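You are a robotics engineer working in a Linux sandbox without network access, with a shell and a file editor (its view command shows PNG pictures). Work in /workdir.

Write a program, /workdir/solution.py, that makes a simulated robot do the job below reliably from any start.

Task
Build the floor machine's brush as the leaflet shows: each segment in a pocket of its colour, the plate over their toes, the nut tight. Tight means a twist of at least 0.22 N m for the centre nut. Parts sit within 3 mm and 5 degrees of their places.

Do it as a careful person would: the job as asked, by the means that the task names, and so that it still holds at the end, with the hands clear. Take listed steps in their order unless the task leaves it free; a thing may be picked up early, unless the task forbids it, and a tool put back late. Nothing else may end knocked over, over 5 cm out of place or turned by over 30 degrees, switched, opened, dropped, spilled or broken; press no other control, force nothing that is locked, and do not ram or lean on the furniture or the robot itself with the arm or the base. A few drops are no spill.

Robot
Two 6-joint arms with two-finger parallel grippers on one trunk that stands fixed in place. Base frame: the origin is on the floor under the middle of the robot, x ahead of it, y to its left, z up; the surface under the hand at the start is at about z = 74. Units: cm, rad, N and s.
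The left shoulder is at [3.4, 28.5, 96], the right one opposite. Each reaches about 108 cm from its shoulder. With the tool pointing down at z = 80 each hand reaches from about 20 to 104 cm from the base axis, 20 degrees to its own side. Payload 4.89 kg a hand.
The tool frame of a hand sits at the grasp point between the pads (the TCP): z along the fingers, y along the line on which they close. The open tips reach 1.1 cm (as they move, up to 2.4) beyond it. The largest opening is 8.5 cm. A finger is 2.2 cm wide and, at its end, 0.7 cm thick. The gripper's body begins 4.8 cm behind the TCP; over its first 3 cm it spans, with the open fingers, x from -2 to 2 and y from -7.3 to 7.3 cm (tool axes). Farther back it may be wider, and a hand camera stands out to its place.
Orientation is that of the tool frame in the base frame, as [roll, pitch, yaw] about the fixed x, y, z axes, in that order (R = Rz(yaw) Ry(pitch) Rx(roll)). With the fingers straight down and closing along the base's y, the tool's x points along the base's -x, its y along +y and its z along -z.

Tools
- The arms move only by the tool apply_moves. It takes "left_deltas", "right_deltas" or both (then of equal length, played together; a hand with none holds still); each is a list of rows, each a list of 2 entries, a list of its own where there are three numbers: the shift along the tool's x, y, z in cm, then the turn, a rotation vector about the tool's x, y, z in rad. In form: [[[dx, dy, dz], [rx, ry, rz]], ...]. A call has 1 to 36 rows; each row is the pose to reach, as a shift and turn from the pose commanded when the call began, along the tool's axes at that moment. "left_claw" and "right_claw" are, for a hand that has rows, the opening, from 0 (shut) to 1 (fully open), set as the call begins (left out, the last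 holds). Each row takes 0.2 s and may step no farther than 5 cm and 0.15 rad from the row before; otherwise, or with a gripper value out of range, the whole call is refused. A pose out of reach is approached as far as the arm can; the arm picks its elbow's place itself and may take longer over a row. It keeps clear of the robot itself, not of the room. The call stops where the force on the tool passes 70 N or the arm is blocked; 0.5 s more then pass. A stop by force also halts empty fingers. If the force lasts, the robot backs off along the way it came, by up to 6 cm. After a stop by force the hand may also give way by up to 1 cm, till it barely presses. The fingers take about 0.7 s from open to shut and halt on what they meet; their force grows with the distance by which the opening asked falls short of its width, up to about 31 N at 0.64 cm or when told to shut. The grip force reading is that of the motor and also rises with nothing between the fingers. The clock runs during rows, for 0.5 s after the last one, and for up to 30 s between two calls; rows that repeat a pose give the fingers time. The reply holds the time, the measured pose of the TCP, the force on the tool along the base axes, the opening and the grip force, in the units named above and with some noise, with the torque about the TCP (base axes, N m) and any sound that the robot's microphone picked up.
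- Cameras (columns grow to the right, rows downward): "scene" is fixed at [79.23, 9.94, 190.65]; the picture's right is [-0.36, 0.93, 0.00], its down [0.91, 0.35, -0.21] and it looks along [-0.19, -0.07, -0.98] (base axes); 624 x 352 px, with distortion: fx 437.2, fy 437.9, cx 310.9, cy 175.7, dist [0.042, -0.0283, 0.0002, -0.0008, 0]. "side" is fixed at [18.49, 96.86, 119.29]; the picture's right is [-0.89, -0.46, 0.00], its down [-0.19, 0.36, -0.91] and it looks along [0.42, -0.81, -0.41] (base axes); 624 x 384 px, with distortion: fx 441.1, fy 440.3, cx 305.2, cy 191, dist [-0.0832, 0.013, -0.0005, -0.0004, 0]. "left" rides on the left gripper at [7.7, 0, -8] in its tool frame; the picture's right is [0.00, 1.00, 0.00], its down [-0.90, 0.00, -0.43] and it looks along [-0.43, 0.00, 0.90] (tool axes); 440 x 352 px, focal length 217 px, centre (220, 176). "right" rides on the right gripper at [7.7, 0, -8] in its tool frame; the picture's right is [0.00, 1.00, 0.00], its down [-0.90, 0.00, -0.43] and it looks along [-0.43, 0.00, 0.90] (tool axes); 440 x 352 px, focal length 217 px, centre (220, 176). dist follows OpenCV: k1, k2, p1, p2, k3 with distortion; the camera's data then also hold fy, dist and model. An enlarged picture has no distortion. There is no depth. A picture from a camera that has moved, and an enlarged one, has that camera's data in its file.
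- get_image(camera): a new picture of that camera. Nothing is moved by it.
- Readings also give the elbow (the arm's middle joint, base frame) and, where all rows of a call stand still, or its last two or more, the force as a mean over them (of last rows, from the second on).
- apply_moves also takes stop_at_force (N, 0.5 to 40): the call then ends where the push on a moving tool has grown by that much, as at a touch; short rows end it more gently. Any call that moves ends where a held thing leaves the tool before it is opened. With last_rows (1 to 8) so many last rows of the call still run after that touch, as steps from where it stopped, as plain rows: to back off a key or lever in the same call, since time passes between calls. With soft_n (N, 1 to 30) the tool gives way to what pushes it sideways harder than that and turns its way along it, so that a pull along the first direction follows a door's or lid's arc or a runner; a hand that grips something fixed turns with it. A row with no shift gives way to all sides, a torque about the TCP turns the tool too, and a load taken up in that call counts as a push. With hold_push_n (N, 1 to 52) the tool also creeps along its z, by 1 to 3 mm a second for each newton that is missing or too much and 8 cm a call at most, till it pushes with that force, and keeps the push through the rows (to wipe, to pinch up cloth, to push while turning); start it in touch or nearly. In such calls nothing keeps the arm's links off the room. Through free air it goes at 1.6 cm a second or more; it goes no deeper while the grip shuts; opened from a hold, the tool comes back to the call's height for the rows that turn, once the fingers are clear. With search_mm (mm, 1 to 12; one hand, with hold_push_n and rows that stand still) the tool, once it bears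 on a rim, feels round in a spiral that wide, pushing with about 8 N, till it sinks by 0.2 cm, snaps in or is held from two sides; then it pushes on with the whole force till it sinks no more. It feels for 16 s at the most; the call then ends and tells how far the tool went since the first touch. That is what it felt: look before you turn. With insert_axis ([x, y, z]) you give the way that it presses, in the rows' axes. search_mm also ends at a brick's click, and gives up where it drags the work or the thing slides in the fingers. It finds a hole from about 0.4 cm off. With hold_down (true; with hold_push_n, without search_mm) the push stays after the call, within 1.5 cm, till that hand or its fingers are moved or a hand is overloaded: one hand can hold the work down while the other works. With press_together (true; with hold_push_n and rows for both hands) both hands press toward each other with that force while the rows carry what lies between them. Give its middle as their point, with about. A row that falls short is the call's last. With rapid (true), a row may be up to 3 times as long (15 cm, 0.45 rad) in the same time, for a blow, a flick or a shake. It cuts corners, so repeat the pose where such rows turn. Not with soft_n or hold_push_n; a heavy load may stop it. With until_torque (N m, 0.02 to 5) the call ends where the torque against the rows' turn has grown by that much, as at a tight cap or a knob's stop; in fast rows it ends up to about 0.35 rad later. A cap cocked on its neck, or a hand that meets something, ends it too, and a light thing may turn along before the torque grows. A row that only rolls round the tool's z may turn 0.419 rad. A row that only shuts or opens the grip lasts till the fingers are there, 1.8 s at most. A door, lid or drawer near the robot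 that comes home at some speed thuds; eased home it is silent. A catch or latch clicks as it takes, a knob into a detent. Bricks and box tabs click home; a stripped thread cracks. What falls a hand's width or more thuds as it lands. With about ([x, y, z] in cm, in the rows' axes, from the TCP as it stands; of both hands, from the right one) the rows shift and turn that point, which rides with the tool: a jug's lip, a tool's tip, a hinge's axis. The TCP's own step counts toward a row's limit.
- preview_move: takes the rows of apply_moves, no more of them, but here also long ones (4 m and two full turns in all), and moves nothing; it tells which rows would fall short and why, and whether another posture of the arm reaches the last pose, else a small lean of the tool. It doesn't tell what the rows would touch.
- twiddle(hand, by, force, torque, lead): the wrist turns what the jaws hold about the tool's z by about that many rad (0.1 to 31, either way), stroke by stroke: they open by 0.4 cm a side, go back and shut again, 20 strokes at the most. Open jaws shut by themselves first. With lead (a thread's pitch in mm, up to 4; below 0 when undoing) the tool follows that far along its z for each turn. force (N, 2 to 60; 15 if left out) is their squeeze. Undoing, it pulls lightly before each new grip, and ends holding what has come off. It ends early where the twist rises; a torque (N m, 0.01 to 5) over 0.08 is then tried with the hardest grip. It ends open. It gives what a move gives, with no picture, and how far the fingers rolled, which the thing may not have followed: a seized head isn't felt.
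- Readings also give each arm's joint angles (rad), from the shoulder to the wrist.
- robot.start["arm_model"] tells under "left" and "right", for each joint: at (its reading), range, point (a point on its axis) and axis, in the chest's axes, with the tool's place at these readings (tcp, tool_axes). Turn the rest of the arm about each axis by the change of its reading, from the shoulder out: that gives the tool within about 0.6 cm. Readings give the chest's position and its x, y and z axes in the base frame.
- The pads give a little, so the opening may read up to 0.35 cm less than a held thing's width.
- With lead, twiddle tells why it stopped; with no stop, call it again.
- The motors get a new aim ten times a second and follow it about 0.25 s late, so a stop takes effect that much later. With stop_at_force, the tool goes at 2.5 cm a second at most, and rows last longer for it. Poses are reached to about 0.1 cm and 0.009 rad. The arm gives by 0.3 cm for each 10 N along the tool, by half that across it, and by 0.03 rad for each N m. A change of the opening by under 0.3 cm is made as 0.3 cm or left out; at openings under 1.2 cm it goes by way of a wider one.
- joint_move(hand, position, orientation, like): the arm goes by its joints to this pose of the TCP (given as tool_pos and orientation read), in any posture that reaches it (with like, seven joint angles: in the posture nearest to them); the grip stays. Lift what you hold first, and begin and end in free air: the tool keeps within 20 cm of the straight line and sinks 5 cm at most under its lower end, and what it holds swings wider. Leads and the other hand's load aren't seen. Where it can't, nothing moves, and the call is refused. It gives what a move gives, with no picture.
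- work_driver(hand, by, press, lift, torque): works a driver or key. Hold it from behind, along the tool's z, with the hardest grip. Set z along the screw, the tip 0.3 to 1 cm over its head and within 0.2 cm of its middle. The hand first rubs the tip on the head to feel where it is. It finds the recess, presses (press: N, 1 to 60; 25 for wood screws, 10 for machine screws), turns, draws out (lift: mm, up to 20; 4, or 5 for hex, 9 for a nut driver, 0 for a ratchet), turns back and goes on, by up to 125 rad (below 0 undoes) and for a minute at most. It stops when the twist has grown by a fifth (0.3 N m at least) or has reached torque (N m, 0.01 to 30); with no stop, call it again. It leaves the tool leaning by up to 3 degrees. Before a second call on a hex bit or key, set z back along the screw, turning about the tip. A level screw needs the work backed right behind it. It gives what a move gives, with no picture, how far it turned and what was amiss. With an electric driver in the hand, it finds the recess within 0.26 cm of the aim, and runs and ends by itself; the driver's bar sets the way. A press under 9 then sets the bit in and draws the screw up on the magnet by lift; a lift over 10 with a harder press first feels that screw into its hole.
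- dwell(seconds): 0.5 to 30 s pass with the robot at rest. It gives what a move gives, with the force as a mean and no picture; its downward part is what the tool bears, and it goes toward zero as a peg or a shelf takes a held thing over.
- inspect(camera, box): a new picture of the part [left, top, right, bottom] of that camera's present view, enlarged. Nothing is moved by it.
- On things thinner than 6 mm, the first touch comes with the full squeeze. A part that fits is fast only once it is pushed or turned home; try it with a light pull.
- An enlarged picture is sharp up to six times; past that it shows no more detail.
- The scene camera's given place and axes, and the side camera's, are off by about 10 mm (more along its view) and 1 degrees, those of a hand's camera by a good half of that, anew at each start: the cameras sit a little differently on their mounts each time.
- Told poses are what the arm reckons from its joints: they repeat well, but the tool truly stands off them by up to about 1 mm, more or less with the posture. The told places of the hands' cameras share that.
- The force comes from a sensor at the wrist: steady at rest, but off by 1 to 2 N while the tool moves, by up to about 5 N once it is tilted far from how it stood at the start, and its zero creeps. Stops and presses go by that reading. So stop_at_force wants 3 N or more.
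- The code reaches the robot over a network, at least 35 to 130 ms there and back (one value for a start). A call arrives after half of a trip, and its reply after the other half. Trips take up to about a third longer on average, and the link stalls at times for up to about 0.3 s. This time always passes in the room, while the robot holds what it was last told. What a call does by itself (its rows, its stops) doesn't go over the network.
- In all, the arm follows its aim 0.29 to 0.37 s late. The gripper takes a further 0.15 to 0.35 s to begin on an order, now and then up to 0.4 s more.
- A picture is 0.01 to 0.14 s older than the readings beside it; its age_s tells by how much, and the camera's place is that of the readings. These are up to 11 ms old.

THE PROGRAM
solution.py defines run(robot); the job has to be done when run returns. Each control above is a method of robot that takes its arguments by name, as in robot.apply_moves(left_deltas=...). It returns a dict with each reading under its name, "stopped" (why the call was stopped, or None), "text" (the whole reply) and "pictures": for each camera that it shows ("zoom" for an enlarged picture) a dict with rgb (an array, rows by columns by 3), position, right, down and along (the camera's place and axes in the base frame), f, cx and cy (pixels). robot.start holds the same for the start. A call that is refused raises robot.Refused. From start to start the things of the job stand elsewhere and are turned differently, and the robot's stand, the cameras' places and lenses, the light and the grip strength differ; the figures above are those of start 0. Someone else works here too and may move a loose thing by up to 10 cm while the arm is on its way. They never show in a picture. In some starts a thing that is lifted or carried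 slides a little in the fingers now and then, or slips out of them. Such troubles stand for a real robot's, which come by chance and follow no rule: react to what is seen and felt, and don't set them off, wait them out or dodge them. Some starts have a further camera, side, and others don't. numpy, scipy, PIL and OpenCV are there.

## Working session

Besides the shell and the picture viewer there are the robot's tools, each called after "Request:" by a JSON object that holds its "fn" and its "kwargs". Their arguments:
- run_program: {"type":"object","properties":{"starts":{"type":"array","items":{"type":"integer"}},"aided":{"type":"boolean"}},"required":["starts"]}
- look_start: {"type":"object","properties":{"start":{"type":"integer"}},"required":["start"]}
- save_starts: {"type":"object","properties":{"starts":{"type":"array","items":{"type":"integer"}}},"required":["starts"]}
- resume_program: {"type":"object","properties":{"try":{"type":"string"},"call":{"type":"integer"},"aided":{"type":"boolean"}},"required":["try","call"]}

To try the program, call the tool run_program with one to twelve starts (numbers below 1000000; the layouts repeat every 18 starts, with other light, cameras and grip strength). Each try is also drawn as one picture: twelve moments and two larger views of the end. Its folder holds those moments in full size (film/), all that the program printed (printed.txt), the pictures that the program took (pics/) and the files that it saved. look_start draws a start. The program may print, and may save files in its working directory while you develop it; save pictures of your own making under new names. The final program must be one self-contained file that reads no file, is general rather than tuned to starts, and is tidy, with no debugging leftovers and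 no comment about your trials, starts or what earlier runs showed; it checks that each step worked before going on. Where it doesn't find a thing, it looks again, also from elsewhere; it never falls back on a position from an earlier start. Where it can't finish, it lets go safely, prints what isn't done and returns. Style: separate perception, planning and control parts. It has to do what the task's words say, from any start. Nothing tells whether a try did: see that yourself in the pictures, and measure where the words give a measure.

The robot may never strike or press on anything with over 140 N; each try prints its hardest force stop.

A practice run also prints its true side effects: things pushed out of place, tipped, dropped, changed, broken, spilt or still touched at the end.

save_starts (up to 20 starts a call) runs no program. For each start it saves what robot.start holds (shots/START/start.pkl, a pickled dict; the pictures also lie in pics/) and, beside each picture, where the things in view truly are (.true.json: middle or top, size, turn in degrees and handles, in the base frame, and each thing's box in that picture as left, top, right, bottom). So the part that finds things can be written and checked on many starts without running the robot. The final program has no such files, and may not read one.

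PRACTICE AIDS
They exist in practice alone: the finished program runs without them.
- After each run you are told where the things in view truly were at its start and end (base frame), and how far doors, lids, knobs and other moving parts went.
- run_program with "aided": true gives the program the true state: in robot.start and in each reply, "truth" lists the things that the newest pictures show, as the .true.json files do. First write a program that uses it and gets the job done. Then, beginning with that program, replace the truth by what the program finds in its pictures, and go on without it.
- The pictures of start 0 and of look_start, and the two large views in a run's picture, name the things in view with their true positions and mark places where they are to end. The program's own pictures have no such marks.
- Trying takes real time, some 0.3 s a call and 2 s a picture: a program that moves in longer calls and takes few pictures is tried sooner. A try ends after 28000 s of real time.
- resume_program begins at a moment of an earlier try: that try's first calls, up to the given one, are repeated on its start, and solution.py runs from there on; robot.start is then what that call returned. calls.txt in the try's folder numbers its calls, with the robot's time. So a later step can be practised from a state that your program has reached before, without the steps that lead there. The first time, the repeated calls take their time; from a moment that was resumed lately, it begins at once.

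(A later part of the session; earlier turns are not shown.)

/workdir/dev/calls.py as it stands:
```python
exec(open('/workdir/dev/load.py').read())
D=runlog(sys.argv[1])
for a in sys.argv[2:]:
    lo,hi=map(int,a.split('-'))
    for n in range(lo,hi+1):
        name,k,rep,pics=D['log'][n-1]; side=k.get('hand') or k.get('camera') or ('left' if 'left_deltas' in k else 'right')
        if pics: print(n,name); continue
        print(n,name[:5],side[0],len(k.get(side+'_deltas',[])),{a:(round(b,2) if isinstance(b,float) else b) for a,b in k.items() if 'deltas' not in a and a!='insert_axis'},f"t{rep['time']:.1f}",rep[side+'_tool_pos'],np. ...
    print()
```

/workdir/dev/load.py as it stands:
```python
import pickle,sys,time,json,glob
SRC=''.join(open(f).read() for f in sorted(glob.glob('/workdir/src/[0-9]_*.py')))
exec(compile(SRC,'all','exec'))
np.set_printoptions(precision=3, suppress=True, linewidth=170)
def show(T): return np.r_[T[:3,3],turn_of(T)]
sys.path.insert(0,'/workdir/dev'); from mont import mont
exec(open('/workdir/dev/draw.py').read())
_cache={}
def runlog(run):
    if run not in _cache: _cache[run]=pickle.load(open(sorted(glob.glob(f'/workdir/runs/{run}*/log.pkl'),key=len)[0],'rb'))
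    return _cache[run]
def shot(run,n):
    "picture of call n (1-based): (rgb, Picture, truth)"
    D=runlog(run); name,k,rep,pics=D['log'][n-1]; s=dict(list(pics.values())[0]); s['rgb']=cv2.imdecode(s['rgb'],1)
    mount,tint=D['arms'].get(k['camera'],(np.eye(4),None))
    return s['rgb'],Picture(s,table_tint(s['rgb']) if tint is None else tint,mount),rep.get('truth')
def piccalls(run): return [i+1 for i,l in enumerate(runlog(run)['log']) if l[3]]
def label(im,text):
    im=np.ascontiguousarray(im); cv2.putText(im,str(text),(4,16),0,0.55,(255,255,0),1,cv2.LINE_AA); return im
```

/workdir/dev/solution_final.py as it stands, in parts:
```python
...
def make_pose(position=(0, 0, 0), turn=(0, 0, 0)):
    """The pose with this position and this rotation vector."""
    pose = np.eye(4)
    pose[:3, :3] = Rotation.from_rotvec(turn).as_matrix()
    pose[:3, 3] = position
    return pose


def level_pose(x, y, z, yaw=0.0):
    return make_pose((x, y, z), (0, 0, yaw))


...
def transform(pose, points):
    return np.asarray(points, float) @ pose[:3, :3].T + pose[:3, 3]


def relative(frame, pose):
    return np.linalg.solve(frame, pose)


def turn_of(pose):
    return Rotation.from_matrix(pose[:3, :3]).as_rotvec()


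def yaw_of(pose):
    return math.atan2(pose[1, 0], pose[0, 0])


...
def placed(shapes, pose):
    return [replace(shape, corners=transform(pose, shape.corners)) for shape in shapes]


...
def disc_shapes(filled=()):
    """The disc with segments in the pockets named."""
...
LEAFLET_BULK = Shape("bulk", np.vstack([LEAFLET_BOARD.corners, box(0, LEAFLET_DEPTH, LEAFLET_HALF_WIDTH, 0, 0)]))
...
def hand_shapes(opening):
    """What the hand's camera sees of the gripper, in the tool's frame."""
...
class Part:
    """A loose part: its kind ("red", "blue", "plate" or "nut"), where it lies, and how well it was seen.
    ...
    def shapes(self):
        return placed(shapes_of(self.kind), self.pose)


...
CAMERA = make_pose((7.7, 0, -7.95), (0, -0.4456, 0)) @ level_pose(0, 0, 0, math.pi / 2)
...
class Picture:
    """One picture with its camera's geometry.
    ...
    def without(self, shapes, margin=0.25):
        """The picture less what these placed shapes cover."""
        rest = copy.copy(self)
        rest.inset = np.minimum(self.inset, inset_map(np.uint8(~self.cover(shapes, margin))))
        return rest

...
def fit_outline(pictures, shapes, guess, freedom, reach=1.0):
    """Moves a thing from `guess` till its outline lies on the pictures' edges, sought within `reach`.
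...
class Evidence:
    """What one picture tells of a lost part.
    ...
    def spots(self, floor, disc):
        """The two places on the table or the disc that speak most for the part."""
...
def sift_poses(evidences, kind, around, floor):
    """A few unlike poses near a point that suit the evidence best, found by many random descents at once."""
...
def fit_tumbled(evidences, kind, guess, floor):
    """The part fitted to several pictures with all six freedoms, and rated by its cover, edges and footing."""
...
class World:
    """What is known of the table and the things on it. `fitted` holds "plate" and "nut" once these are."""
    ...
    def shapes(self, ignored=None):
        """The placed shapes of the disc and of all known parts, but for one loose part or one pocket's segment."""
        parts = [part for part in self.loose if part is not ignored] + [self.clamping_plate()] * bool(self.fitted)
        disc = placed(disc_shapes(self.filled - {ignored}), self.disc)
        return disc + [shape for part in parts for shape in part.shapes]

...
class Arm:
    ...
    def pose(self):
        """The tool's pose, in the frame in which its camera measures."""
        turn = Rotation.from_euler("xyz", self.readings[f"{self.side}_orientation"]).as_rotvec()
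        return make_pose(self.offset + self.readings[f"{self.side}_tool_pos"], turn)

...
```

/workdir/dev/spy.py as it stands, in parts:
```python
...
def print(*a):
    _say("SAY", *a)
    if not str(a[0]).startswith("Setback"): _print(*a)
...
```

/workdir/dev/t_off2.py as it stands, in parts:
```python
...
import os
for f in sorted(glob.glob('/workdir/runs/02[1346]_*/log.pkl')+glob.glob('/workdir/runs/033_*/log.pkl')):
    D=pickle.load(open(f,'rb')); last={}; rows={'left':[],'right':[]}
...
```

```bash
cd /workdir && ls runs/031_start9018/pics | grep png | tr '\n' ' ' | cut -c1-1200; echo; python dev/calls.py 033_start9019 275-282 | cut -c1-200; sed -n 400,582p src/2_perception.py
```

```text
000_left.png 000_right.png 000_scene.png 000_side.png 002_left.png 005_right.png 007_left.png 009_right.png 013_right.png 016_right.png 018_right.png 021_right.png 023_right.png 026_right.png 030_left.png 033_left.png 035_left.png 038_left.png 040_left.png 043_left.png 046_left.png 058_zoom.png 069_left.png 074_left.png 084_zoom.png 088_left.png 091_left.png 093_left.png 097_left.png 099_left.png 103_left.png 111_left.png 114_left.png 116_left.png 118_left.png 122_left.png 132_left.png 136_left.png 138_left.png 141_left.png 144_left.png 155_left.png 158_left.png 160_left.png 163_left.png 166_left.png 176_left.png 180_left.png 182_left.png 184_left.png 188_left.png 198_left.png 201_left.png 203_left.png 205_left.png 209_left.png 219_left.png 222_left.png 224_left.png 226_left.png 230_left.png 240_left.png 243_left.png 245_left.png 247_left.png 251_left.png 260_left.png 264_left.png 266_left.png 268_left.png 271_left.png 281_left.png 284_left.png 286_left.png 288_left.png 292_left.png 301_left.png 305_left.png 307_left.png 309_left.png 312_left.png 322_left.png 325_left.png 327_left.png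 329_left.png 332_left.png 342_left.png 345_left.png 347_left.png 349_left.png 353_left.png 362_lef

275 apply r 6 {} t745.5 [61.59, -3.69, 89.04] [-3.14, 0.01, 2.11] w 3.52 F [-0.3, -0.1, -20.3] M [0.02, 0.0, -0.04] 37.7 
276 apply r 8 {} t751.2 [62.01, -26.8, 85.56] [-3.14, 0.0, 2.12] w 3.52 F [-0.4, 0.3, -20.8] M [-0.05, -0.01, -0.03] 37.2 
277 apply r 17 {'stop_at_force': 6} t754.5 [61.96, -26.75, 81.26] [-3.14, 0.0, 2.11] w 3.52 F [0.1, -0.5, -18.9] M [0.03, 0.1, 0.0] 37.6 stopped in row 14 (right hand): the force on the t
278 apply r 5 {'right_claw': 0.57} t756.5 [61.95, -26.76, 81.25] [3.14, 0.0, 2.11] w 4.8 F [0.4, 0.4, -0.3] M [-0.07, 0.04, -0.01] 0.0 
279 apply r 4 {} t758.0 [61.94, -26.77, 84.43] [3.14, 0.0, 2.11] w 4.8 F [0.4, 0.3, -0.4] M [-0.06, 0.04, -0.01] 0.0 
280 apply r 5 {} t759.6 [61.97, -26.77, 90.4] [3.14, 0.0, 2.11] w 4.8 F [-0.3, -0.5, -0.6] M [0.06, -0.05, -0.01] 0.0 
281 apply r 11 {} t762.5 [63.79, -26.75, 99.18] [3.14, -0.1, -3.11] w 4.8 F [0.3, -0.6, -0.1] M [0.06, 0.03, -0.02] 0.1 
282 get_image

    against a place that shows something else and is not screened by a known thing. On the disc, only
    its brass tells the nut from other grey things.
    """

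    def __init__(self, picture, kind, known):
        material = tumbled_shapes(kind)[0].inside
        expected, self.screen = np.zeros((2, *picture.inset.shape), np.float32)
        for shape in sorted(known, key=lambda shape: (round(shape.corners[:, 2].max()), shape.inside == material)):
            alike = shape.inside == material or kind == "nut"
            cover = picture.cover([shape], 0.35 * alike)
            expected[cover], self.screen[cover] = alike, shape.corners[:, 2].max()
        shown, visible = picture.maps[material], picture.inset > 0
        self.pro = cv2.morphologyEx(shown * (1 - expected) * visible, cv2.MORPH_OPEN, np.ones((3, 3), np.uint8))
        self.con = (1 - shown) * visible
        if kind == "nut":
            self.pro += 6 * ramp(picture.maps["brass"], 0.5, 0.9) * visible
            self.con *= 1 - picture.maps["dark"]
        self.picture = picture.without([shape for shape in known if shape.inside == material and kind in COLOURS])
        self.blurred = np.dstack([*(cv2.GaussianBlur(layer, (0, 0), 2) for layer in (self.pro, self.con)), self.screen])

    def weigh(self, points):
        """From -1 to 1, how well the part could be at each of a 2-d array of points."""
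        pro, con, screen = np.moveaxis(self.picture.sample(self.blurred, self.picture.project(points)), -1, 0)
        return pro - con * (points[..., 2] > screen - 0.3)

    def rays(self, around, random, count=24):
        """The directions of some lines of sight that speak for the part near this point."""
        picture = self.picture
        pixels = np.argwhere(self.pro > 0.5)[:, ::-1]
        pixels = pixels[np.linalg.norm(pixels - picture.project(around), axis=1) < 7 * picture.pixels_per_cm(around)]
        pixels = random.permutation(pixels)[:count]
        return np.column_stack([(pixels - picture.centre) / picture.f, np.ones(len(pixels))]) @ picture.pose[:3, :3].T

    def rate(self, part):
        """How much of what speaks for the part there it covers, less what speaks against it, up to 1."""
        cover = self.picture.cover(part.shapes)
        nearby = self.pro[self.picture.cover(part.shapes, 1.2)].sum()
        against = self.con[cover & (self.screen < part.middle[2] + 0.3)].sum()
        return (self.pro[cover].sum() - against) / max(nearby, 0.25 * cover.sum(), 1)

    def area_over(self, disc):
        """The area on and close to the disc that speaks for the part, in square cm."""
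        cover = self.picture.cover(placed(disc_shapes()[:1], disc), 2.0)
        return self.pro[cover].sum() / self.picture.pixels_per_cm(disc[:3, 3] + 3 * UP) ** 2

    def spots(self, floor, disc):
        """The two places on the table or the disc that speak most for the part."""
        view = PlanView(self.picture, floor + 2)
        on_disc = np.linalg.norm(view.points - disc[:3, 3], axis=2) < DISC_RADIUS
        pro = self.picture.sample(self.pro, view.pixels) * (view.table_top() | on_disc)
        scores = np.multiply(*view.ring_mean(pro, 0, 1.3)) + 0.3 * view.ring_mean(pro, 0, 3.5)[0]
        found = []
        while len(found) < 2 and scores.max() > 0.6:
            found.append(view.points[best_cell(scores)])
            scores[np.linalg.norm(view.points - found[-1], axis=2) < 7] = 0
        return found


def sift_poses(evidences, kind, around, floor):
    """A few unlike poses near a point that suit the evidence best, found by many random descents at once."""
    random, middle = np.random.default_rng(0), middle_of(kind)
    corners = np.vstack([shape.corners for shape in shapes_of(kind)]) - middle
    ends = corners[random.integers(len(corners), size=(2, 48))]
    points = 0.94 * np.vstack([corners[::math.ceil(len(corners) / 24)], 0.7 * ends[0] + 0.3 * ends[1]])

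    half = np.quantile(np.abs(corners), 0.8, axis=0)
    sights = [(evidence.picture.pose[:3, 3], ray) for evidence in evidences for ray in evidence.rays(around, random)]
    if not sights:
        return []
    eyes, rays = np.transpose(sights, (1, 0, 2))

    def score(turns, places):
        axes = turns.as_matrix()
        spread = points @ axes.transpose(0, 2, 1) + places[:, None]
        suited = np.mean([evidence.weigh(spread) for evidence in evidences], axis=(0, 2))
        slopes = rays @ axes + 1e-9
        passing, within = (places[:, None] - eyes) @ axes / slopes, half / np.abs(slopes)
        missed = (passing - within).max(axis=2) - (passing + within).min(axis=2)
        covered = np.mean(1 / (1 + np.maximum(missed, 0)), axis=1)
        return suited + covered - 0.5 * np.maximum(floor - spread[..., 2].min(axis=1), 0)

    turns = Rotation.from_quat(random.normal(size=(2400, 4)))
    places = around + random.normal(size=(len(turns), 3)) * 2.5
    scores = score(turns, places)
    for stride in np.geomspace(1.6, 0.15, 48):
        steps = random.normal(size=(2, len(scores), 3)) * stride
        new_turns, new_places = Rotation.from_rotvec(0.25 * steps[0]) * turns, places + 0.6 * steps[1]
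        new_scores = score(new_turns, new_places)
        better = new_scores > scores
        scores = np.maximum(scores, new_scores)
        keep = np.argsort(-scores)[:math.ceil(0.93 * len(scores))]
        turns = Rotation.from_quat(np.where(better[:, None], new_turns.as_quat(), turns.as_quat())[keep])
        places, scores = np.where(better[:, None], new_places, places)[keep], scores[keep]
    poses, axes = [], slice(0 if kind in COLOURS else 2, 3)
    for turn, place in zip(turns.as_rotvec(), places):
        pose = make_pose(place, turn)
        near = [other for other in poses if spacing(other, pose) <= 1]
        if all(np.abs(np.diag(relative(other, pose))[axes]).min() < 0.95 for other in near):
            poses.append(pose)
    flips = math.pi * np.vstack([np.zeros(3), np.eye(3)])[:4 if kind in COLOURS else 2]
    return [pose @ make_pose(turn=flip) @ make_pose(-middle) for pose in poses[:4] for flip in flips]


def ring_poses(pictures, around):
    """Upright, leaning and lying poses of the nut, each placed so that the rings in view fall on brass."""
    grid = around + np.mgrid[-6:6:0.25, -6:6:0.25, -3:7:0.25].reshape(3, 48, -1).transpose(1, 2, 0)
    brass = [cv2.GaussianBlur(picture.maps["brass"] * (picture.inset > 0), (0, 0), 2) for picture in pictures]
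    poses = []
    for lean in (np.zeros(3), *cylinder(0.6, 0, sides=6), *cylinder(math.pi / 2, 0, sides=20)[:10]):
        half, scores = make_pose(turn=lean)[:3, 2] * NUT_HEIGHT / 2, 0
        for picture, image in zip(pictures, brass):
            near_face = half * np.sign(half @ (picture.pose[:3, 3] - around))
            scores = scores + picture.sample(image, picture.project(grid + near_face))
        poses.append(make_pose(grid[best_cell(scores)] - half, lean))
    return poses


def fit_tumbled(evidences, kind, guess, floor):
    """The part fitted to several pictures with all six freedoms, and rated by its cover, edges and footing."""
    pictures, shapes = [evidence.picture for evidence in evidences], tumbled_shapes(kind)
    fit = fit_outline(pictures, shapes, guess, (1, 1, 1, 0.3, 0.3, 0.3), 0.8)
    part = Part(kind, fit.pose, surveyed=True, fallen=True)
    edges = 0.3 * fit.support("block", "toe", "hole") + 0.6 * fit.support("ring")
    sunk = max(floor - min(shape.corners[:, 2].min() for shape in part.shapes), 0)
    part.rating = np.mean([evidence.rate(part) for evidence in evidences]) + edges - 0.2 * sunk
    return part


def orient_nut(pictures, pose):
    """The nut in this pose or turned over. Its collar sets the lobed body off from the rings' middle."""
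    turn_over = make_pose((0, 0, NUT_HEIGHT), (math.pi, 0, 0))
    pose = pose @ turn_over if pose[2, 2] < 0 else pose
    body = fit_outline(pictures, [NUT_BODY], pose, (0.3, 0.3, 0.3, 0, 0, 0), 0.4).pose
    return pose @ turn_over if relative(pose, body)[2, 3] < -0.65 * COLLAR_HEIGHT else pose


def locate_part(evidences, kind, around, floor):
    """The part that several pictures show near a point, however it lies. Or None."""
    guesses = sift_poses(evidences, kind, around, floor)
    if kind == "nut":
        guesses += ring_poses([evidence.picture for evidence in evidences], around)
    parts = [fit_tumbled(evidences, kind, guess, floor) for guess in guesses]
    best = max(parts, key=lambda part: part.rating, default=None)
    if best is None or best.rating < {"plate": 0.75, "nut": 0.45}.get(kind, 0.6):
        return None
    if kind == "nut":
        best.pose = orient_nut([evidence.picture for evidence in evidences], best.pose)
    return best


# ---- Measuring closely ----

def calibrate_camera(pictures, discs):
    """A hand camera's true pose in its told frame, from pictures of the empty disc and its rough pose in each.

    Returns that pose, the disc's pose, and the remaining misfit in pixels.
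    """
    marks = np.array([mark_shape(pocket).corners.mean(axis=0) for pocket in POCKETS])
    sightings = []
    for picture, disc in zip(pictures, discs):
        fit = fit_outline([picture], disc_shapes(), disc, (2, 2, 2, 0.03, 0.03, 0.2), 1.0)
        fit = fit_outline([picture], disc_shapes()[1:], fit.pose, (1, 1, 1, 0.03, 0.03, 0.1), 0.3)
        seen = marks[[fit.support(f"mark {pocket}") > 0.6 for pocket in POCKETS]]
        sightings.append((picture, seen, picture.project(transform(fit.pose, seen))))

    def unpack(values):
        return make_pose(values[:3], values[3:6]), discs[0] @ level_pose(*values[6:])

    def misses(values):
        mount, disc = unpack(values)
        errors = [(picture.project(transform(disc, seen), picture.told @ mount) - pixels).ravel()
                  for picture, seen, pixels in sightings]
        return np.concatenate([*errors, 0.3 * values[:3] / 0.6, 0.3 * values[3:6] / 0.01])

    result = least_squares(misses, np.zeros(10))
    enough = sum(len(seen) >= 4 for _, seen, _ in sightings) >= 4
    return (*unpack(result.x), float(np.std(result.fun)) if enough else math.inf)


def fit_held(picture, kind, guess, freedom):
    """Fits a part in the hand to what shows of it there: a segment's near end, the plate's hole, the nut's ring."""
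    shapes = {"plate": [PLATE_HOLE], "nut": NUT_RINGS}.get(kind) or segment_shapes(kind)
    return fit_outline([picture], shapes, guess, freedom, 0.5)
```

```bash
cd /workdir && cat dev/mont.py | head -20; python - <<'E'
import cv2,numpy as np
names=['088_left','091_left','093_left','097_left','099_left','103_left','111_left','114_left']
ims=[cv2.imread(f'runs/031_start9018/pics/{n}.png') for n in names]
for im,n in zip(ims,names): cv2.putText(im,n,(4,16),0,0.55,(0,255,255),1)
cv2.imwrite('view/m.png',np.vstack([np.hstack(ims[:4]),np.hstack(ims[4:])]))
E
sed -n 372,400p src/2_perception.py
```

```text
import numpy as np
from PIL import Image
def mont(ims, out, cols=4, scale=1.0, gain=1.0):
    ims=[Image.fromarray(np.clip(np.asarray(i)*gain,0,255).astype(np.uint8)) if gain!=1 else Image.fromarray(np.asarray(i)) for i in ims]
    if scale!=1: ims=[i.resize((int(i.width*scale),int(i.height*scale)),Image.LANCZOS) for i in ims]
    w=max(i.width for i in ims); h=max(i.height for i in ims)
    rows=(len(ims)+cols-1)//cols
    W=Image.new('RGB',(w*min(cols,len(ims)),h*rows))
    for k,i in enumerate(ims): W.paste(i,((k%cols)*w,(k//cols)*h))
    W.save(out)
            found.append(part)
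            taken |= cover
    return found


def find_parts(picture, kind, floor):
    if kind in COLOURS:
        return find_segments(picture, kind, floor)
    return (find_plate if kind == "plate" else find_nut)(picture, floor)


def is_gone(picture, part):
    """Whether the picture shows bare table where the part should be."""
    pixels = picture.project(part.middle + cylinder(1.2, 0.0, sides=8))[None]
    return bool(picture.shows(pixels, 3).all() and picture.sample(picture.maps["table"], pixels).min() > 0.6)


# ---- Finding a part that may lie anyhow ----

def tumbled_shapes(kind):
    """The shapes by which a part is known whatever lies behind it; the first has its material."""
    return [replace(shape, outside=None) for shape in shapes_of(kind)] + [PLATE_HOLE] * (kind == "plate")


class Evidence:
    """What one picture tells of a lost part.

    It speaks for a place that shows the part's material where nothing known accounts for that, and
    against a place that shows something else and is not screened by a known thing. On the disc, only
```

View /workdir/view/m.png

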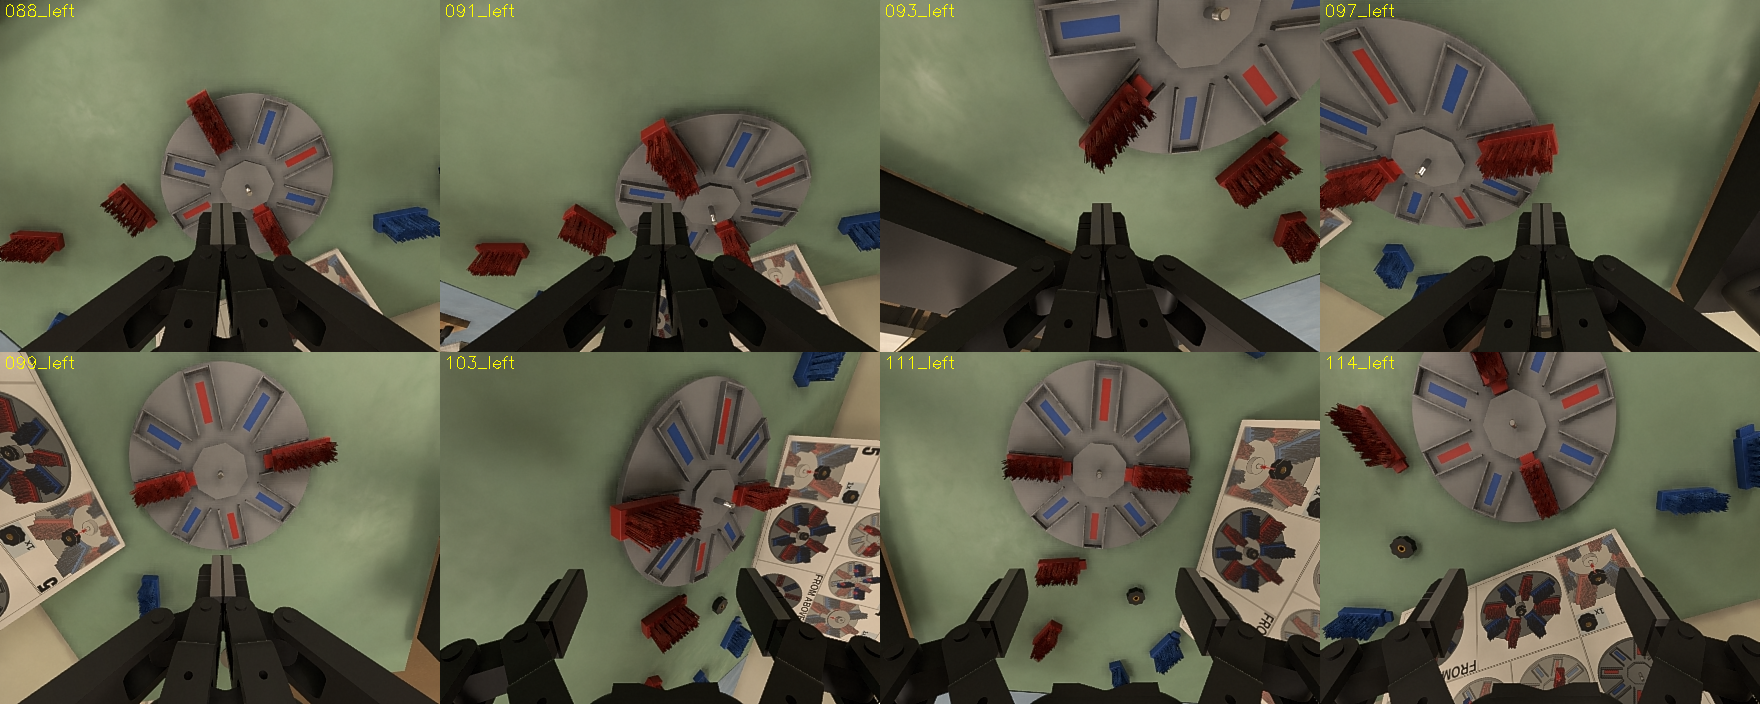

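```bash
cd /workdir && cat > solution.py <<'E'
def run(robot):
    s = robot.start
    print(s["stopped"], {k: s[k] for k in s if k.startswith("left")})
    print(s["text"][-500:])
E
```

```text
(no output)
```

Request:
{"fn": "resume_program", "kwargs": {"try": "031_start9018", "call": 83}}

```text
start 9018: the program ran to its end; ended at 188 s after 0 calls; force stops 0; side effects: none; picture: runs/034_start9018/film.png
truly, at the start (base frame, cm): brush disc middle [54.9, 7.7, 76.5], turned 3.0 degrees; brush segment middle [75.4, 47.9, 76.5], turned -81.0 degrees; brush segment middle [70.4, 39.0, 76.5], turned 3.0 degrees; brush segment middle [48.3, -31.0, 76.5], turned 60.0 degrees; brush segment middle [73.7, 29.5, 76.5], turned -105.0 degrees; brush segment middle [50.8, -11.4, 76.5], turned -169.0 degrees; brush segment middle [67.9, -43.0, 76.5], turned 119.0 degrees; brush segment middle [56.6, 30.9, 76.5], turned -31.0 degrees; brush segment middle [76.7, -30.8, 76.5], turned -113.0 degrees; clamp plate middle [58.8, 53.2, 74.8], turned 55.0 degrees; centre nut middle [66.2, -16.6, 74.8], turned -38.0 degrees; brush leaflet middle [86.1, -2.6, 87.3], turned -86.0 degrees
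truly, at the end (base frame, cm): brush disc middle [55.2, 7.6, 76.5], turned 3.0 degrees; brush segment middle [63.6, 8.0, 77.9], turned 4.0 degrees; brush segment middle [70.4, 39.0, 76.5], turned 3.0 degrees; brush segment middle [48.3, -31.0, 76.5], turned 60.0 degrees; brush segment middle [73.7, 29.5, 76.5], turned -105.0 degrees; brush segment middle [50.8, -11.4, 76.5], turned -169.0 degrees; brush segment middle [67.9, -43.0, 76.5], turned 119.0 degrees; brush segment middle [44.2, 7.1, 78.5], turned -177.0 degrees; brush segment middle [76.7, -30.8, 76.5], turned -113.0 degrees; clamp plate middle [58.8, 53.2, 74.8], turned 55.0 degrees; centre nut middle [66.2, -16.6, 74.8], turned -38.0 degrees; brush leaflet middle [86.1, -2.6, 87.3], turned -86.0 degrees
None {'left_tool_pos': [41.98, 7.22, 80.75], 'left_orientation': [2.494, 0.03, 1.693], 'left_wrist_force': [-0.7, 0.0, 1.5], 'left_moment': [0.0, 0.01, 0.01], 'left_width': 8.52, 'left_finger_force': 0.0, 'left_joint angles': [0.709, 0.506, 0.0, 2.37, 3.367, 2.016, -0.843], 'left_elbow': [21.2, 28.1, 133.19], "left joints allow a turn about the tool's z of": [2.094, -3.84]}
43]
left_elbow: [21.2, 28.1, 133.19]
right_tool_pos: [35.89, -52.43, 107.95]
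right_orientation: [3.136, 0.002, 3.141]
right_wrist_force: [-0.4, 0.1, 0.3]
right_moment: [-0.02, -0.06, 0.0]
right_width: 8.52
right_finger_force: 0.1
right_joint angles: [-0.777, -0.503, 0.0, 2.101, 1.595, 1.567, -0.777]
right_elbow: [-8.11, -27.11, 133.2]
left joints allow a turn about the tool's z of: [2.094, -3.84]
chest position: [-0.01, 0.01, 95.99]
chest axes: [[1.0, 0.0, 0.0], [0.0, 1.0, 0.0], [0.0, 0.0, 1.0]]
```

Request:
{"fn": "resume_program", "kwargs": {"try": "031_start9018", "call": 84}}

```text
start 9018: the program ran to its end; ended at 191 s after 0 calls; force stops 0; side effects: brush segment is still touched; picture: runs/035_start9018/film.png
truly, at the start (base frame, cm): brush disc middle [54.9, 7.7, 76.5], turned 3.0 degrees; brush segment middle [75.4, 47.9, 76.5], turned -81.0 degrees; brush segment middle [70.4, 39.0, 76.5], turned 3.0 degrees; brush segment middle [48.3, -31.0, 76.5], turned 60.0 degrees; brush segment middle [73.7, 29.5, 76.5], turned -105.0 degrees; brush segment middle [50.8, -11.4, 76.5], turned -169.0 degrees; brush segment middle [67.9, -43.0, 76.5], turned 119.0 degrees; brush segment middle [56.6, 30.9, 76.5], turned -31.0 degrees; brush segment middle [76.7, -30.8, 76.5], turned -113.0 degrees; clamp plate middle [58.8, 53.2, 74.8], turned 55.0 degrees; centre nut middle [66.2, -16.6, 74.8], turned -38.0 degrees; brush leaflet middle [86.1, -2.6, 87.3], turned -86.0 degrees
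truly, at the end (base frame, cm): brush disc middle [55.2, 7.6, 76.5], turned 3.0 degrees; brush segment middle [63.6, 8.0, 77.9], turned 4.0 degrees; brush segment middle [70.4, 39.0, 76.5], turned 3.0 degrees; brush segment middle [48.3, -31.0, 76.5], turned 60.0 degrees; brush segment middle [73.7, 29.5, 76.5], turned -105.0 degrees; brush segment middle [50.8, -11.4, 76.5], turned -169.0 degrees; brush segment middle [67.9, -43.0, 76.5], turned 119.0 degrees; brush segment middle [45.9, 7.2, 78.4], turned -176.0 degrees; brush segment middle [76.7, -30.8, 76.5], turned -113.0 degrees; clamp plate middle [58.8, 53.2, 74.8], turned 55.0 degrees; centre nut middle [66.2, -16.6, 74.8], turned -38.0 degrees; brush leaflet middle [86.1, -2.6, 87.3], turned -86.0 degrees
None {'left_tool_pos': [41.97, 7.15, 81.58], 'left_orientation': [2.475, 0.023, 1.686], 'left_wrist_force': [-3.5, 0.3, 20.1], 'left_mean force': [-3.25, 0.08, 15.88], 'left_moment': [0.15, -0.17, -0.34], 'left_width': 3.72, 'left_finger_force': 32.7, 'left_joint angles': [0.717, 0.492, 0.0, 2.37, 3.362, 2.032, -0.852], 'left_elbow': [20.7, 28.29, 133.49], "left joints allow a turn about the tool's z of": [2.094, -3.84]}
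: [35.87, -52.43, 107.96]
right_orientation: [3.136, 0.001, 3.142]
right_wrist_force: [-0.5, -0.2, -0.1]
right_mean force: [-0.32, 0.08, 0.2]
right_moment: [0.02, -0.08, 0.0]
right_width: 8.52
right_finger_force: 0.3
right_joint angles: [-0.777, -0.503, 0.0, 2.101, 1.595, 1.567, -0.777]
right_elbow: [-8.09, -27.1, 133.19]
left joints allow a turn about the tool's z of: [2.094, -3.84]
chest position: [-0.04, 0.0, 95.99]
chest axes: [[1.0, 0.0, 0.0004], [0.0, 1.0, 0.0001], [-0.0004, -0.0001, 1.0]]
```

Request:
{"fn": "resume_program", "kwargs": {"try": "031_start9018", "call": 85}}

```text
start 9018: the program ran to its end; ended at 195 s after 0 calls; force stops 0; side effects: none; picture: runs/036_start9018/film.png
truly, at the start (base frame, cm): brush disc middle [54.9, 7.7, 76.5], turned 3.0 degrees; brush segment middle [75.4, 47.9, 76.5], turned -81.0 degrees; brush segment middle [70.4, 39.0, 76.5], turned 3.0 degrees; brush segment middle [48.3, -31.0, 76.5], turned 60.0 degrees; brush segment middle [73.7, 29.5, 76.5], turned -105.0 degrees; brush segment middle [50.8, -11.4, 76.5], turned -169.0 degrees; brush segment middle [67.9, -43.0, 76.5], turned 119.0 degrees; brush segment middle [56.6, 30.9, 76.5], turned -31.0 degrees; brush segment middle [76.7, -30.8, 76.5], turned -113.0 degrees; clamp plate middle [58.8, 53.2, 74.8], turned 55.0 degrees; centre nut middle [66.2, -16.6, 74.8], turned -38.0 degrees; brush leaflet middle [86.1, -2.6, 87.3], turned -86.0 degrees
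truly, at the end (base frame, cm): brush disc middle [55.2, 7.6, 76.5], turned 3.0 degrees; brush segment middle [63.6, 8.0, 77.9], turned 4.0 degrees; brush segment middle [70.4, 39.0, 76.5], turned 3.0 degrees; brush segment middle [48.3, -31.0, 76.5], turned 60.0 degrees; brush segment middle [73.7, 29.5, 76.5], turned -105.0 degrees; brush segment middle [50.8, -11.4, 76.5], turned -169.0 degrees; brush segment middle [67.9, -43.0, 76.5], turned 119.0 degrees; brush segment middle [46.7, 7.2, 78.3], turned -177.0 degrees; brush segment middle [76.7, -30.8, 76.5], turned -113.0 degrees; clamp plate middle [58.8, 53.2, 74.8], turned 55.0 degrees; centre nut middle [66.2, -16.6, 74.8], turned -38.0 degrees; brush leaflet middle [86.1, -2.6, 87.3], turned -86.0 degrees
None {'left_tool_pos': [41.88, 7.17, 81.86], 'left_orientation': [2.47, 0.019, 1.679], 'left_wrist_force': [-0.7, 0.4, 1.8], 'left_mean force': [-1.49, 0.41, 3.53], 'left_moment': [-0.05, 0.04, -0.05], 'left_width': 8.49, 'left_finger_force': 0.1, 'left_joint angles': [0.719, 0.485, 0.0, 2.375, 3.365, 2.035, -0.859], 'left_elbow': [20.4, 28.39, 133.59], "left joints allow a turn about the tool's z of": [2.094, -3.84]}
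ght_tool_pos: [35.9, -52.42, 107.95]
right_orientation: [3.136, 0.001, 3.142]
right_wrist_force: [0.1, 0.1, -0.3]
right_mean force: [-0.03, 0.05, -0.12]
right_moment: [-0.02, 0.01, -0.01]
right_width: 8.52
right_finger_force: 0.3
right_joint angles: [-0.777, -0.503, 0.0, 2.101, 1.595, 1.567, -0.777]
right_elbow: [-8.09, -27.1, 133.19]
left joints allow a turn about the tool's z of: [2.094, -3.84]
chest position: [-0.01, 0.01, 95.99]
chest axes: [[1.0, 0.0, 0.0], [0.0, 1.0, 0.0], [0.0, 0.0, 1.0]]
```

```bash
cd /workdir && cat dev/draw.py; cat > dev/t_9018.py <<'E'
exec(open('/workdir/dev/load.py').read())
D=runlog('033_start9018'); mount,tint=D['arms']['left']
def pic(n,width=0.0):
    s=json.load(open(f'runs/031_start9018/pics/{n}.json')); s['rgb']=cv2.imread(f'runs/031_start9018/pics/{n}.png')[:,:,::-1].copy()
    p=Picture(s,tint,mount); return s['rgb'],p.without(placed(hand_shapes(width),p.tool),0.1)
snap=pickle.loads(D['snap'][min(D['snap'])]); w=World(); vars(w).update({k:v for k,v in snap.items() if k!='loose'})
w.loose=[Part(**p) for p in snap['loose']]; w.loose=[p for p in w.loose if not (p.kind=='red' and p.pose[1,3]>20)]; w.filled={0}
shots=[pic(n) for n in ('088_left','091_left','093_left','097_left','099_left')]
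w.disc=fit_outline([shots[0][1]],disc_shapes(w.filled),w.disc,(1,1,0,0,0,.1),.7).pose; print(show(w.disc),w.table)
def ev(p): return Evidence(p.without(placed([LEAFLET_BULK],w.leaflet)),'red',w.shapes())
def pc(p): return np.r_[transform(p.pose,[0,0,2.55]),math.degrees(yaw_of(p.pose)),math.degrees(math.acos(min(1,p.pose[2,2]))),p.rating].round(2)
if __name__=='__main__':
  for use in ((0,1,2,3),):
    es=[ev(shots[i][1]) for i in use]; spots=es[0].spots(w.table,w.disc); print(spots)
    parts=[fit_tumbled(es,'red',g,w.table) for g in sift_poses(es,'red',spots[0],w.table)]
    for p in sorted(parts,key=lambda p:-p.rating): print(pc(p))
    true=level_pose(44.45,7.1,75.95,math.radians(-177))@make_pose(turn=(0,-0.11,0))
    t=fit_tumbled(es,'red',true,w.table); print('from truth',pc(t))
E
python dev/t_9018.py
```

```text
def overlay(rgb, picture, items, box=None, k=4, gain=1.5):
    "items: list of (shapes, pose, colour)"
    im=np.clip(rgb*gain,0,255).astype(np.uint8)
    im=cv2.resize(im,None,fx=k,fy=k,interpolation=cv2.INTER_CUBIC)
    for shapes,pose,col in items:
        for shape,pts,n in outline_samples(picture,shapes,pose):
            for u,v in picture.project(transform(pose,pts)):
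                cv2.circle(im,(int(((u+.5)*k-.5)*16),int(((v+.5)*k-.5)*16)),20,col if shape.sigma<0.12 else (255,255,0),-1,cv2.LINE_AA,4)
    if box: im=im[box[1]*k:box[3]*k,box[0]*k:box[2]*k]
    return im
[55.247  7.501 75.395  0.     0.     0.05 ] 73.9947954584793
[array([41.25 ,  6.75 , 75.995])]
[  44.37    7.06   78.35 -176.78    7.98    1.12]
[43.2   7.   78.47  3.56  7.09  0.92]
[  44.18    7.16   77.54 -178.68  176.72    0.81]
[ 43.11   7.09  77.64   1.11 176.51   0.79]
[42.76  7.09 79.03  7.52 36.22  0.76]
[  43.17    6.99   79.28 -168.93  121.34    0.56]
[  43.72    7.02   78.71 -177.87  152.08    0.56]
[  44.13    7.23   79.55 -172.48   32.76    0.56]
[42.21  6.94 78.68  8.34 58.75  0.56]
[ 42.89   6.98  78.56  10.03 126.21   0.56]
[ 42.58   6.85  78.05   0.23 164.2    0.53]
[  42.8     7.17   80.54 -173.92   64.16    0.46]
[  43.7     7.07   78.48 -179.48  138.94    0.26]
[ 42.71   7.07  78.01   0.18 139.23   0.24]
[42.76  7.91 79.17  6.28 50.97  0.22]
[  43.39    7.8    79.97 -174.46   43.11    0.21]
from truth [  44.37    7.06   78.34 -176.87    8.01    1.11]
```

```bash
cd /workdir && cat > dev/t_9018b.py <<'E'
__name__='x'
exec(open('/workdir/dev/t_9018.py').read())
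es=[ev(shots[i][1]) for i in (0,1,2,3)]; spot=es[0].spots(w.table,w.disc)[0]
rng=np.random.default_rng
for seed in range(1,17):
    np.random.default_rng=lambda s,seed=seed: rng(seed)
    t=time.time(); gs=sift_poses(es,'red',spot,w.table); t1=time.time()
    parts=[fit_tumbled(es,'red',g,w.table) for g in gs]
    print(seed,len(gs),pc(max(parts,key=lambda p:p.rating)),round(t1-t,1),round(time.time()-t1,1))
E
python dev/t_9018b.py; grep -h LOCATED runs/0{17,18,19,2}*/trace.txt 2>/dev/null | grep -E "red|blue" | sed -E "s/.*LOCATED \('(red|blue)', '\(([^)]*)\)', ([0-9.]+), (.*)/\3 \2 \4/" | sort -n | awk '{c[int($1*10)]++} END{for(k in c) print k/10, c[k]}' | sort -n; ls dev
```

```text
[55.247  7.501 75.395  0.     0.     0.05 ] 73.9947954584793
1 16 [42.42  7.08 79.34  3.57 40.34  0.68] 0.9 0.7
2 16 [  44.38    7.09   78.31 -176.89    8.66    1.12] 0.9 0.6
3 16 [  44.38    7.09   78.31 -176.9     8.67    1.12] 0.9 0.7
4 16 [  44.37    7.05   78.34 -176.72    7.91    1.12] 0.9 0.7
5 16 [  44.36    7.04   78.35 -177.02    7.68    1.1 ] 0.9 0.7
6 16 [  44.37    7.05   78.34 -176.74    7.86    1.12] 0.9 0.6
7 16 [  44.38    7.08   78.32 -176.95    8.37    1.11] 0.9 0.7
8 16 [  44.36    7.01   78.44 -178.23    8.53    1.09] 0.9 0.7
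9 16 [  44.37    7.05   78.35 -176.71    7.88    1.12] 0.9 0.6
10 16 [43.34  7.03 78.57  6.48 28.03  0.79] 0.9 0.6
11 16 [  44.37    7.05   78.34 -176.79    7.86    1.11] 0.9 0.6
12 16 [42.72  7.09 79.06  9.43 35.32  0.72] 0.9 0.6
13 16 [42.75  7.1  79.04  7.84 36.17  0.75] 0.9 0.6
14 16 [  44.39    7.1    78.3  -176.84    9.12    1.12] 0.9 0.7
15 16 [42.91  7.2  79.26 11.73 25.54  0.74] 0.9 0.6
16 16 [  44.38    7.08   78.31 -176.96    8.53    1.11] 0.8 0.6
0.9 1
1 45
1.1 59
1.2 22
awkward.py
cal0.pkl
cal0.py
calls.py
col.py
draw.py
e1.py
e2.py
e3.py
e4.py
e5.py
explib.py
geo0.py
geo1.py
geo2.py
layouts.pkl
load.py
make.sh
mont.py
pics.py
shallow.py
solution_022_clean.py
solution_final.py
spy.py
sub.py
t3.py
t_9018.py
t_9018b.py
t_detect.py
t_end.py
t_fallen.py
t_fine.py
t_fine2.py
t_hold.py
t_kin.py
t_last.py
t_lifts.py
t_list.py
t_maps.py
t_miss.py
t_miss2.py
t_moved.py
t_nut.py
t_off.py
t_off2.py
t_plan.py
t_pocket.py
t_rescue.py
t_seated.py
t_seen.py
t_slide.py
t_survey.py
t_upside.py
t_wedge.py
topple.py
tr.sh
wedge.py
```

```bash
cd /workdir && cat > dev/t_off3.py <<'E'
exec(open('/workdir/dev/load.py').read())
import os
for f in sorted(glob.glob('/workdir/runs/02[16]_*/log.pkl')+glob.glob('/workdir/runs/033_*/log.pkl')):
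    D=pickle.load(open(f,'rb')); last={}; P={'left':[],'right':[]}
    for n,(name,k,rep,pics) in enumerate(D['log'],1):
        for s in ('left','right'):
            if s+'_tool_pos' in rep and not pics: last[s]=make_pose(rep[s+'_tool_pos'],Rotation.from_euler('xyz',rep[s+'_orientation']).as_rotvec())
        if pics:
            side=k['camera']; p=list(pics.values())[0]
            axes=np.column_stack([p['right'],p['down'],p['along']])
            P[side].append((make_pose(p['position'],Rotation.from_matrix(axes).as_rotvec())@np.linalg.inv(CAMERA),last[side]))
    for s in P:
        A=np.array([np.hstack([t[:3,:3],np.eye(3)[:,:2]]) for t,r in P[s]]); d=np.array([t[:3,3]-r[:3,3] for t,r in P[s]])
        sol=lambda n:np.linalg.lstsq(np.vstack([*A[:n],0.1*np.eye(5)]),np.r_[d[:n].ravel(),np.zeros(5)],rcond=None)[0]
        x=sol(999); res=d-A@x
        turn=np.array([turn_of(relative(r,t)) for t,r in P[s]])
        print(os.path.basename(os.path.dirname(f)).replace('_start',':'),s[0],len(d),'all',(100*x).round().astype(int),'first8',(100*sol(8)).round().astype(int),'res',(100*res.std(0)).round(1),'max',round(abs(res).max(),2),'lag1',round(np.corrcoef(res[1:,:2].ravel(),res[:-1,:2].ravel())[0,1],2),'turn',(1000*turn.mean(0)).round(1))
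E
python dev/t_off3.py; echo; grep -h "twiddle" runs/0*/trace.txt | grep -o " w [0-9.]*" | sort | awk '{print $2}' | sort -n | sed -n '1,5p;$p' | tr '\n' ' '; echo; grep -E "LOCATED|disc " runs/033_start9019/trace.txt | awk '/LOCATED/{print prev; print} {prev=($3=="disc")?$0:prev}' | cut -c1-110 | head -14;  for k in nut plate; do grep -h "LOCATED ('$k" runs/0*/trace.txt | sed -E "s/.*LOCATED \('[a-z]+', '\(([^)]*)\)', ([0-9.]+), (.*)/\2/" | sort -n | awk '{c[int($1*10)]++} END{for(k in c) print k/10":"c[k]}' | sort -n | tr '\n' ' '; echo; done
```

```text
021:5006 l 29 all [0 0 0 3 6] first8 [0 1 0 2 5] res [1.8 1.6 1.6] max 0.05 lag1 -0.12 turn [-0.   0.7 -0.9]
021:5006 r 50 all [ 0  1 -1 -8  9] first8 [-1  3  0 -9  7] res [1.6 1.6 2. ] max 0.06 lag1 0.08 turn [ 0.4  0.6 -1.1]
021:52 l 49 all [ 0 -1  0  7  3] first8 [ 0 -1  1  7  2] res [1.4 1.6 2.1] max 0.06 lag1 0.11 turn [-0.2  0.6  1.2]
021:52 r 62 all [ 0 -1 -1  5 12] first8 [-1 -1  0  3 11] res [1.7 1.7 1.6] max 0.05 lag1 -0.06 turn [-0.2  0.7  1.4]
021:53 l 39 all [8 0 3 0 7] first8 [8 1 3 0 5] res [1.5 1.9 1.5] max 0.04 lag1 -0.13 turn [-0.5  0.8 -0.7]
021:53 r 69 all [ 0  1 -2 -9  6] first8 [ 0  1 -1 -8  5] res [1.6 1.7 1.5] max 0.05 lag1 -0.1 turn [-0.   0.5 -0.6]
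021:54 l 46 all [ 0 -1 -1  4  5] first8 [ 1 -1 -1  5  5] res [1.8 1.8 1.9] max 0.05 lag1 -0.08 turn [ 0.3  0.8 -0.1]
021:54 r 62 all [11  0  4 -3  9] first8 [11  0  3 -3  8] res [1.6 1.8 1.7] max 0.05 lag1 -0.02 turn [0.3 0.8 0.2]
021:55 l 47 all [ 0 -1  0 -7  1] first8 [ 0 -1  1 -7  0] res [1.5 1.9 1.8] max 0.05 lag1 0.02 turn [0.4 1.5 0.9]
021:55 r 44 all [ 0 -1 -1 -9 -8] first8 [  0   0  -1 -10  -7] res [1.7 1.6 1.5] max 0.04 lag1 0.09 turn [0.3 1.2 0.8]
021:57 l 52 all [0 0 0 7 1] first8 [0 0 0 7 0] res [1.6 1.5 1.3] max 0.03 lag1 0.02 turn [0.1 0.6 0.4]
021:57 r 48 all [ 0  0 -1  5 11] first8 [-1  0 -3  5 10] res [1.5 1.5 1.6] max 0.05 lag1 0.09 turn [0.2 0.7 0.2]
026:8000 l 36 all [ 0 -1  0 -7  2] first8 [-1  0  0 -8  2] res [1.5 1.6 1.5] max 0.04 lag1 -0.09 turn [-0.3  0.7  0.6]
026:8000 r 28 all [-2  0 13 -9 -8] first8 [-1  1 12 -8 -9] res [1.4 1.8 1.1] max 0.04 lag1 -0.12 turn [-0.4  0.7  0.5]
033:9018 l 35 all [ 0  0  0  2 -8] first8 [-1  0 -1  1 -9] res [1.7 1.5 1.8] max 0.04 lag1 -0.23 turn [0.9 0.3 0.3]
033:9018 r 36 all [ 0  0 -1 13 -7] first8 [-1  0 -2 13 -7] res [1.6 1.2 1.7] max 0.05 lag1 -0.01 turn [0.4 0.3 0.2]
033:9019 l 39 all [-8  0 18 -6 -3] first8 [-7  1 17 -4 -4] res [1.7 1.5 1.3] max 0.04 lag1 -0.12 turn [-0.2  0.4  0.2]
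033:9019 r 245 all [-16   0  32  -2 -12] first8 [-16   0  32  -2 -12] res [1.7 1.6 1.5] max 0.05 lag1 -0.04 turn [0.  0.5 0.4]

0.76 1.4 1.43 1.43 1.43 5.7 
[40 66s] disc True (61.84,-3.79,75.38,0.9) None
[47 82s] LOCATED ('red', '(59.68,30.59,76.66,y91,t4)', 1.11, None)
[258 705s] disc True (61.82,-3.92,75.38,0.5) None
[268 724s] LOCATED ('nut', '(61.72,-3.81,78.52,y31,t1)', 1.59, None)
[282 762s] disc False (61.82,-3.92,75.38,0.5) None
[293 783s] LOCATED ('nut', '(62.14,-27.11,78.55,y16,t2)', 1.0, None)
[282 762s] disc False (61.82,-3.92,75.38,0.5) None
[301 807s] LOCATED ('red', '(62.44,-36.80,78.38,y91,t5)', 0.94, None)
[282 762s] disc False (61.82,-3.92,75.38,0.5) None
[308 827s] LOCATED ('red', '(70.74,-26.95,78.42,y1,t2)', 0.94, None)
[282 762s] disc False (61.82,-3.92,75.38,0.5) None
[315 848s] LOCATED ('blue', '(68.78,-19.89,78.43,y-134,t6)', 0.93, None)
[282 762s] disc False (61.82,-3.92,75.38,0.5) None
[322 868s] LOCATED ('blue', '(68.96,-34.11,78.48,y136,t8)', 0.79, None)
0.4:1 0.5:1 0.6:2 0.9:5 1:6 1.1:3 1.2:13 1.3:30 1.4:22 1.5:24 1.6:1 
0.6:11 0.7:2 1.2:36 
```

```bash
cd /workdir && grep -H "twiddle" runs/0*/trace.txt | awk '{for(i=1;i<=NF;i++) if($i=="w" && $(i+1)<5.0) print}' | cut -c1-230 | head -20; grep -n "Picture(\|\.tool\b\|CAMERA" src/*.py | cut -c1-150
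```

```text
runs/019_start49/trace.txt:[277 622s]    twiddle {'by': 20, 'force': 15, 'torque': 0.32} [63.02, -1.57, 81.12] w 0.76 the grip shut on nothing 1.92
runs/019_start49/trace.txt:[279 652s]    twiddle {'by': 20, 'force': 15, 'torque': 0.32} [63.05, -1.54, 81.09] w 1.4 it turns too hard, or the strokes slip, at about 0.10 N m 4.904
runs/019_start49/trace.txt:[281 713s]    twiddle {'by': 20, 'force': 15, 'torque': 0.32} [62.84, -1.47, 81.0] w 1.43  16.406
runs/019_start49/trace.txt:[283 751s]    twiddle {'by': 20, 'force': 15, 'torque': 0.32} [63.04, -1.51, 80.66] w 1.43 it turns too hard, or the strokes slip, at about 0.08 N m 4.904
runs/019_start49/trace.txt:[285 812s]    twiddle {'by': 20, 'force': 15, 'torque': 0.32} [62.89, -1.42, 80.63] w 1.43  13.265
runs/019_start49/trace.txt:[287 882s]    twiddle {'by': 20, 'force': 15, 'torque': 0.32} [62.73, -1.27, 80.48] w 1.43  13.683
src/2_perception.py:9:CAMERA = make_pose((7.7, 0, -7.95), (0, -0.4456, 0)) @ level_pose(0, 0, 0, math.pi / 2)
src/2_perception.py:68:        self.pose, self.tool = self.told @ mount, self.told @ np.linalg.inv(CAMERA)
src/3_planning.py:320:        return self.part.pose @ self.grip.tool
src/3_planning.py:454:            lean = lean_of(part.pose @ grip.tool)
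src/3_planning.py:532:            sight = CAMERA[:3, 3] + distance * farther * np.array([-math.sin(aim), 0, math.cos(aim)])
src/4_control.py:39:        picture = Picture(shot, self.tint, self.mount)
src/4_control.py:40:        self.offset = self.offset + 0.5 * np.clip(picture.tool[:3, 3] - self.pose[:3, 3], -0.15, 0.15)
src/4_control.py:41:        return picture.without(placed(hand_shapes(self.width), picture.tool), 0.1)
src/5_job.py:189:            pictures = [picture.without(placed(arm.load.shapes, picture.tool)) for picture in pictures]
src/5_job.py:390:        planned = picture.tool @ np.linalg.inv(self.plan.grip.held)
src/5_job.py:396:        arm.load.pose = relative(picture.tool, fit.pose)
```

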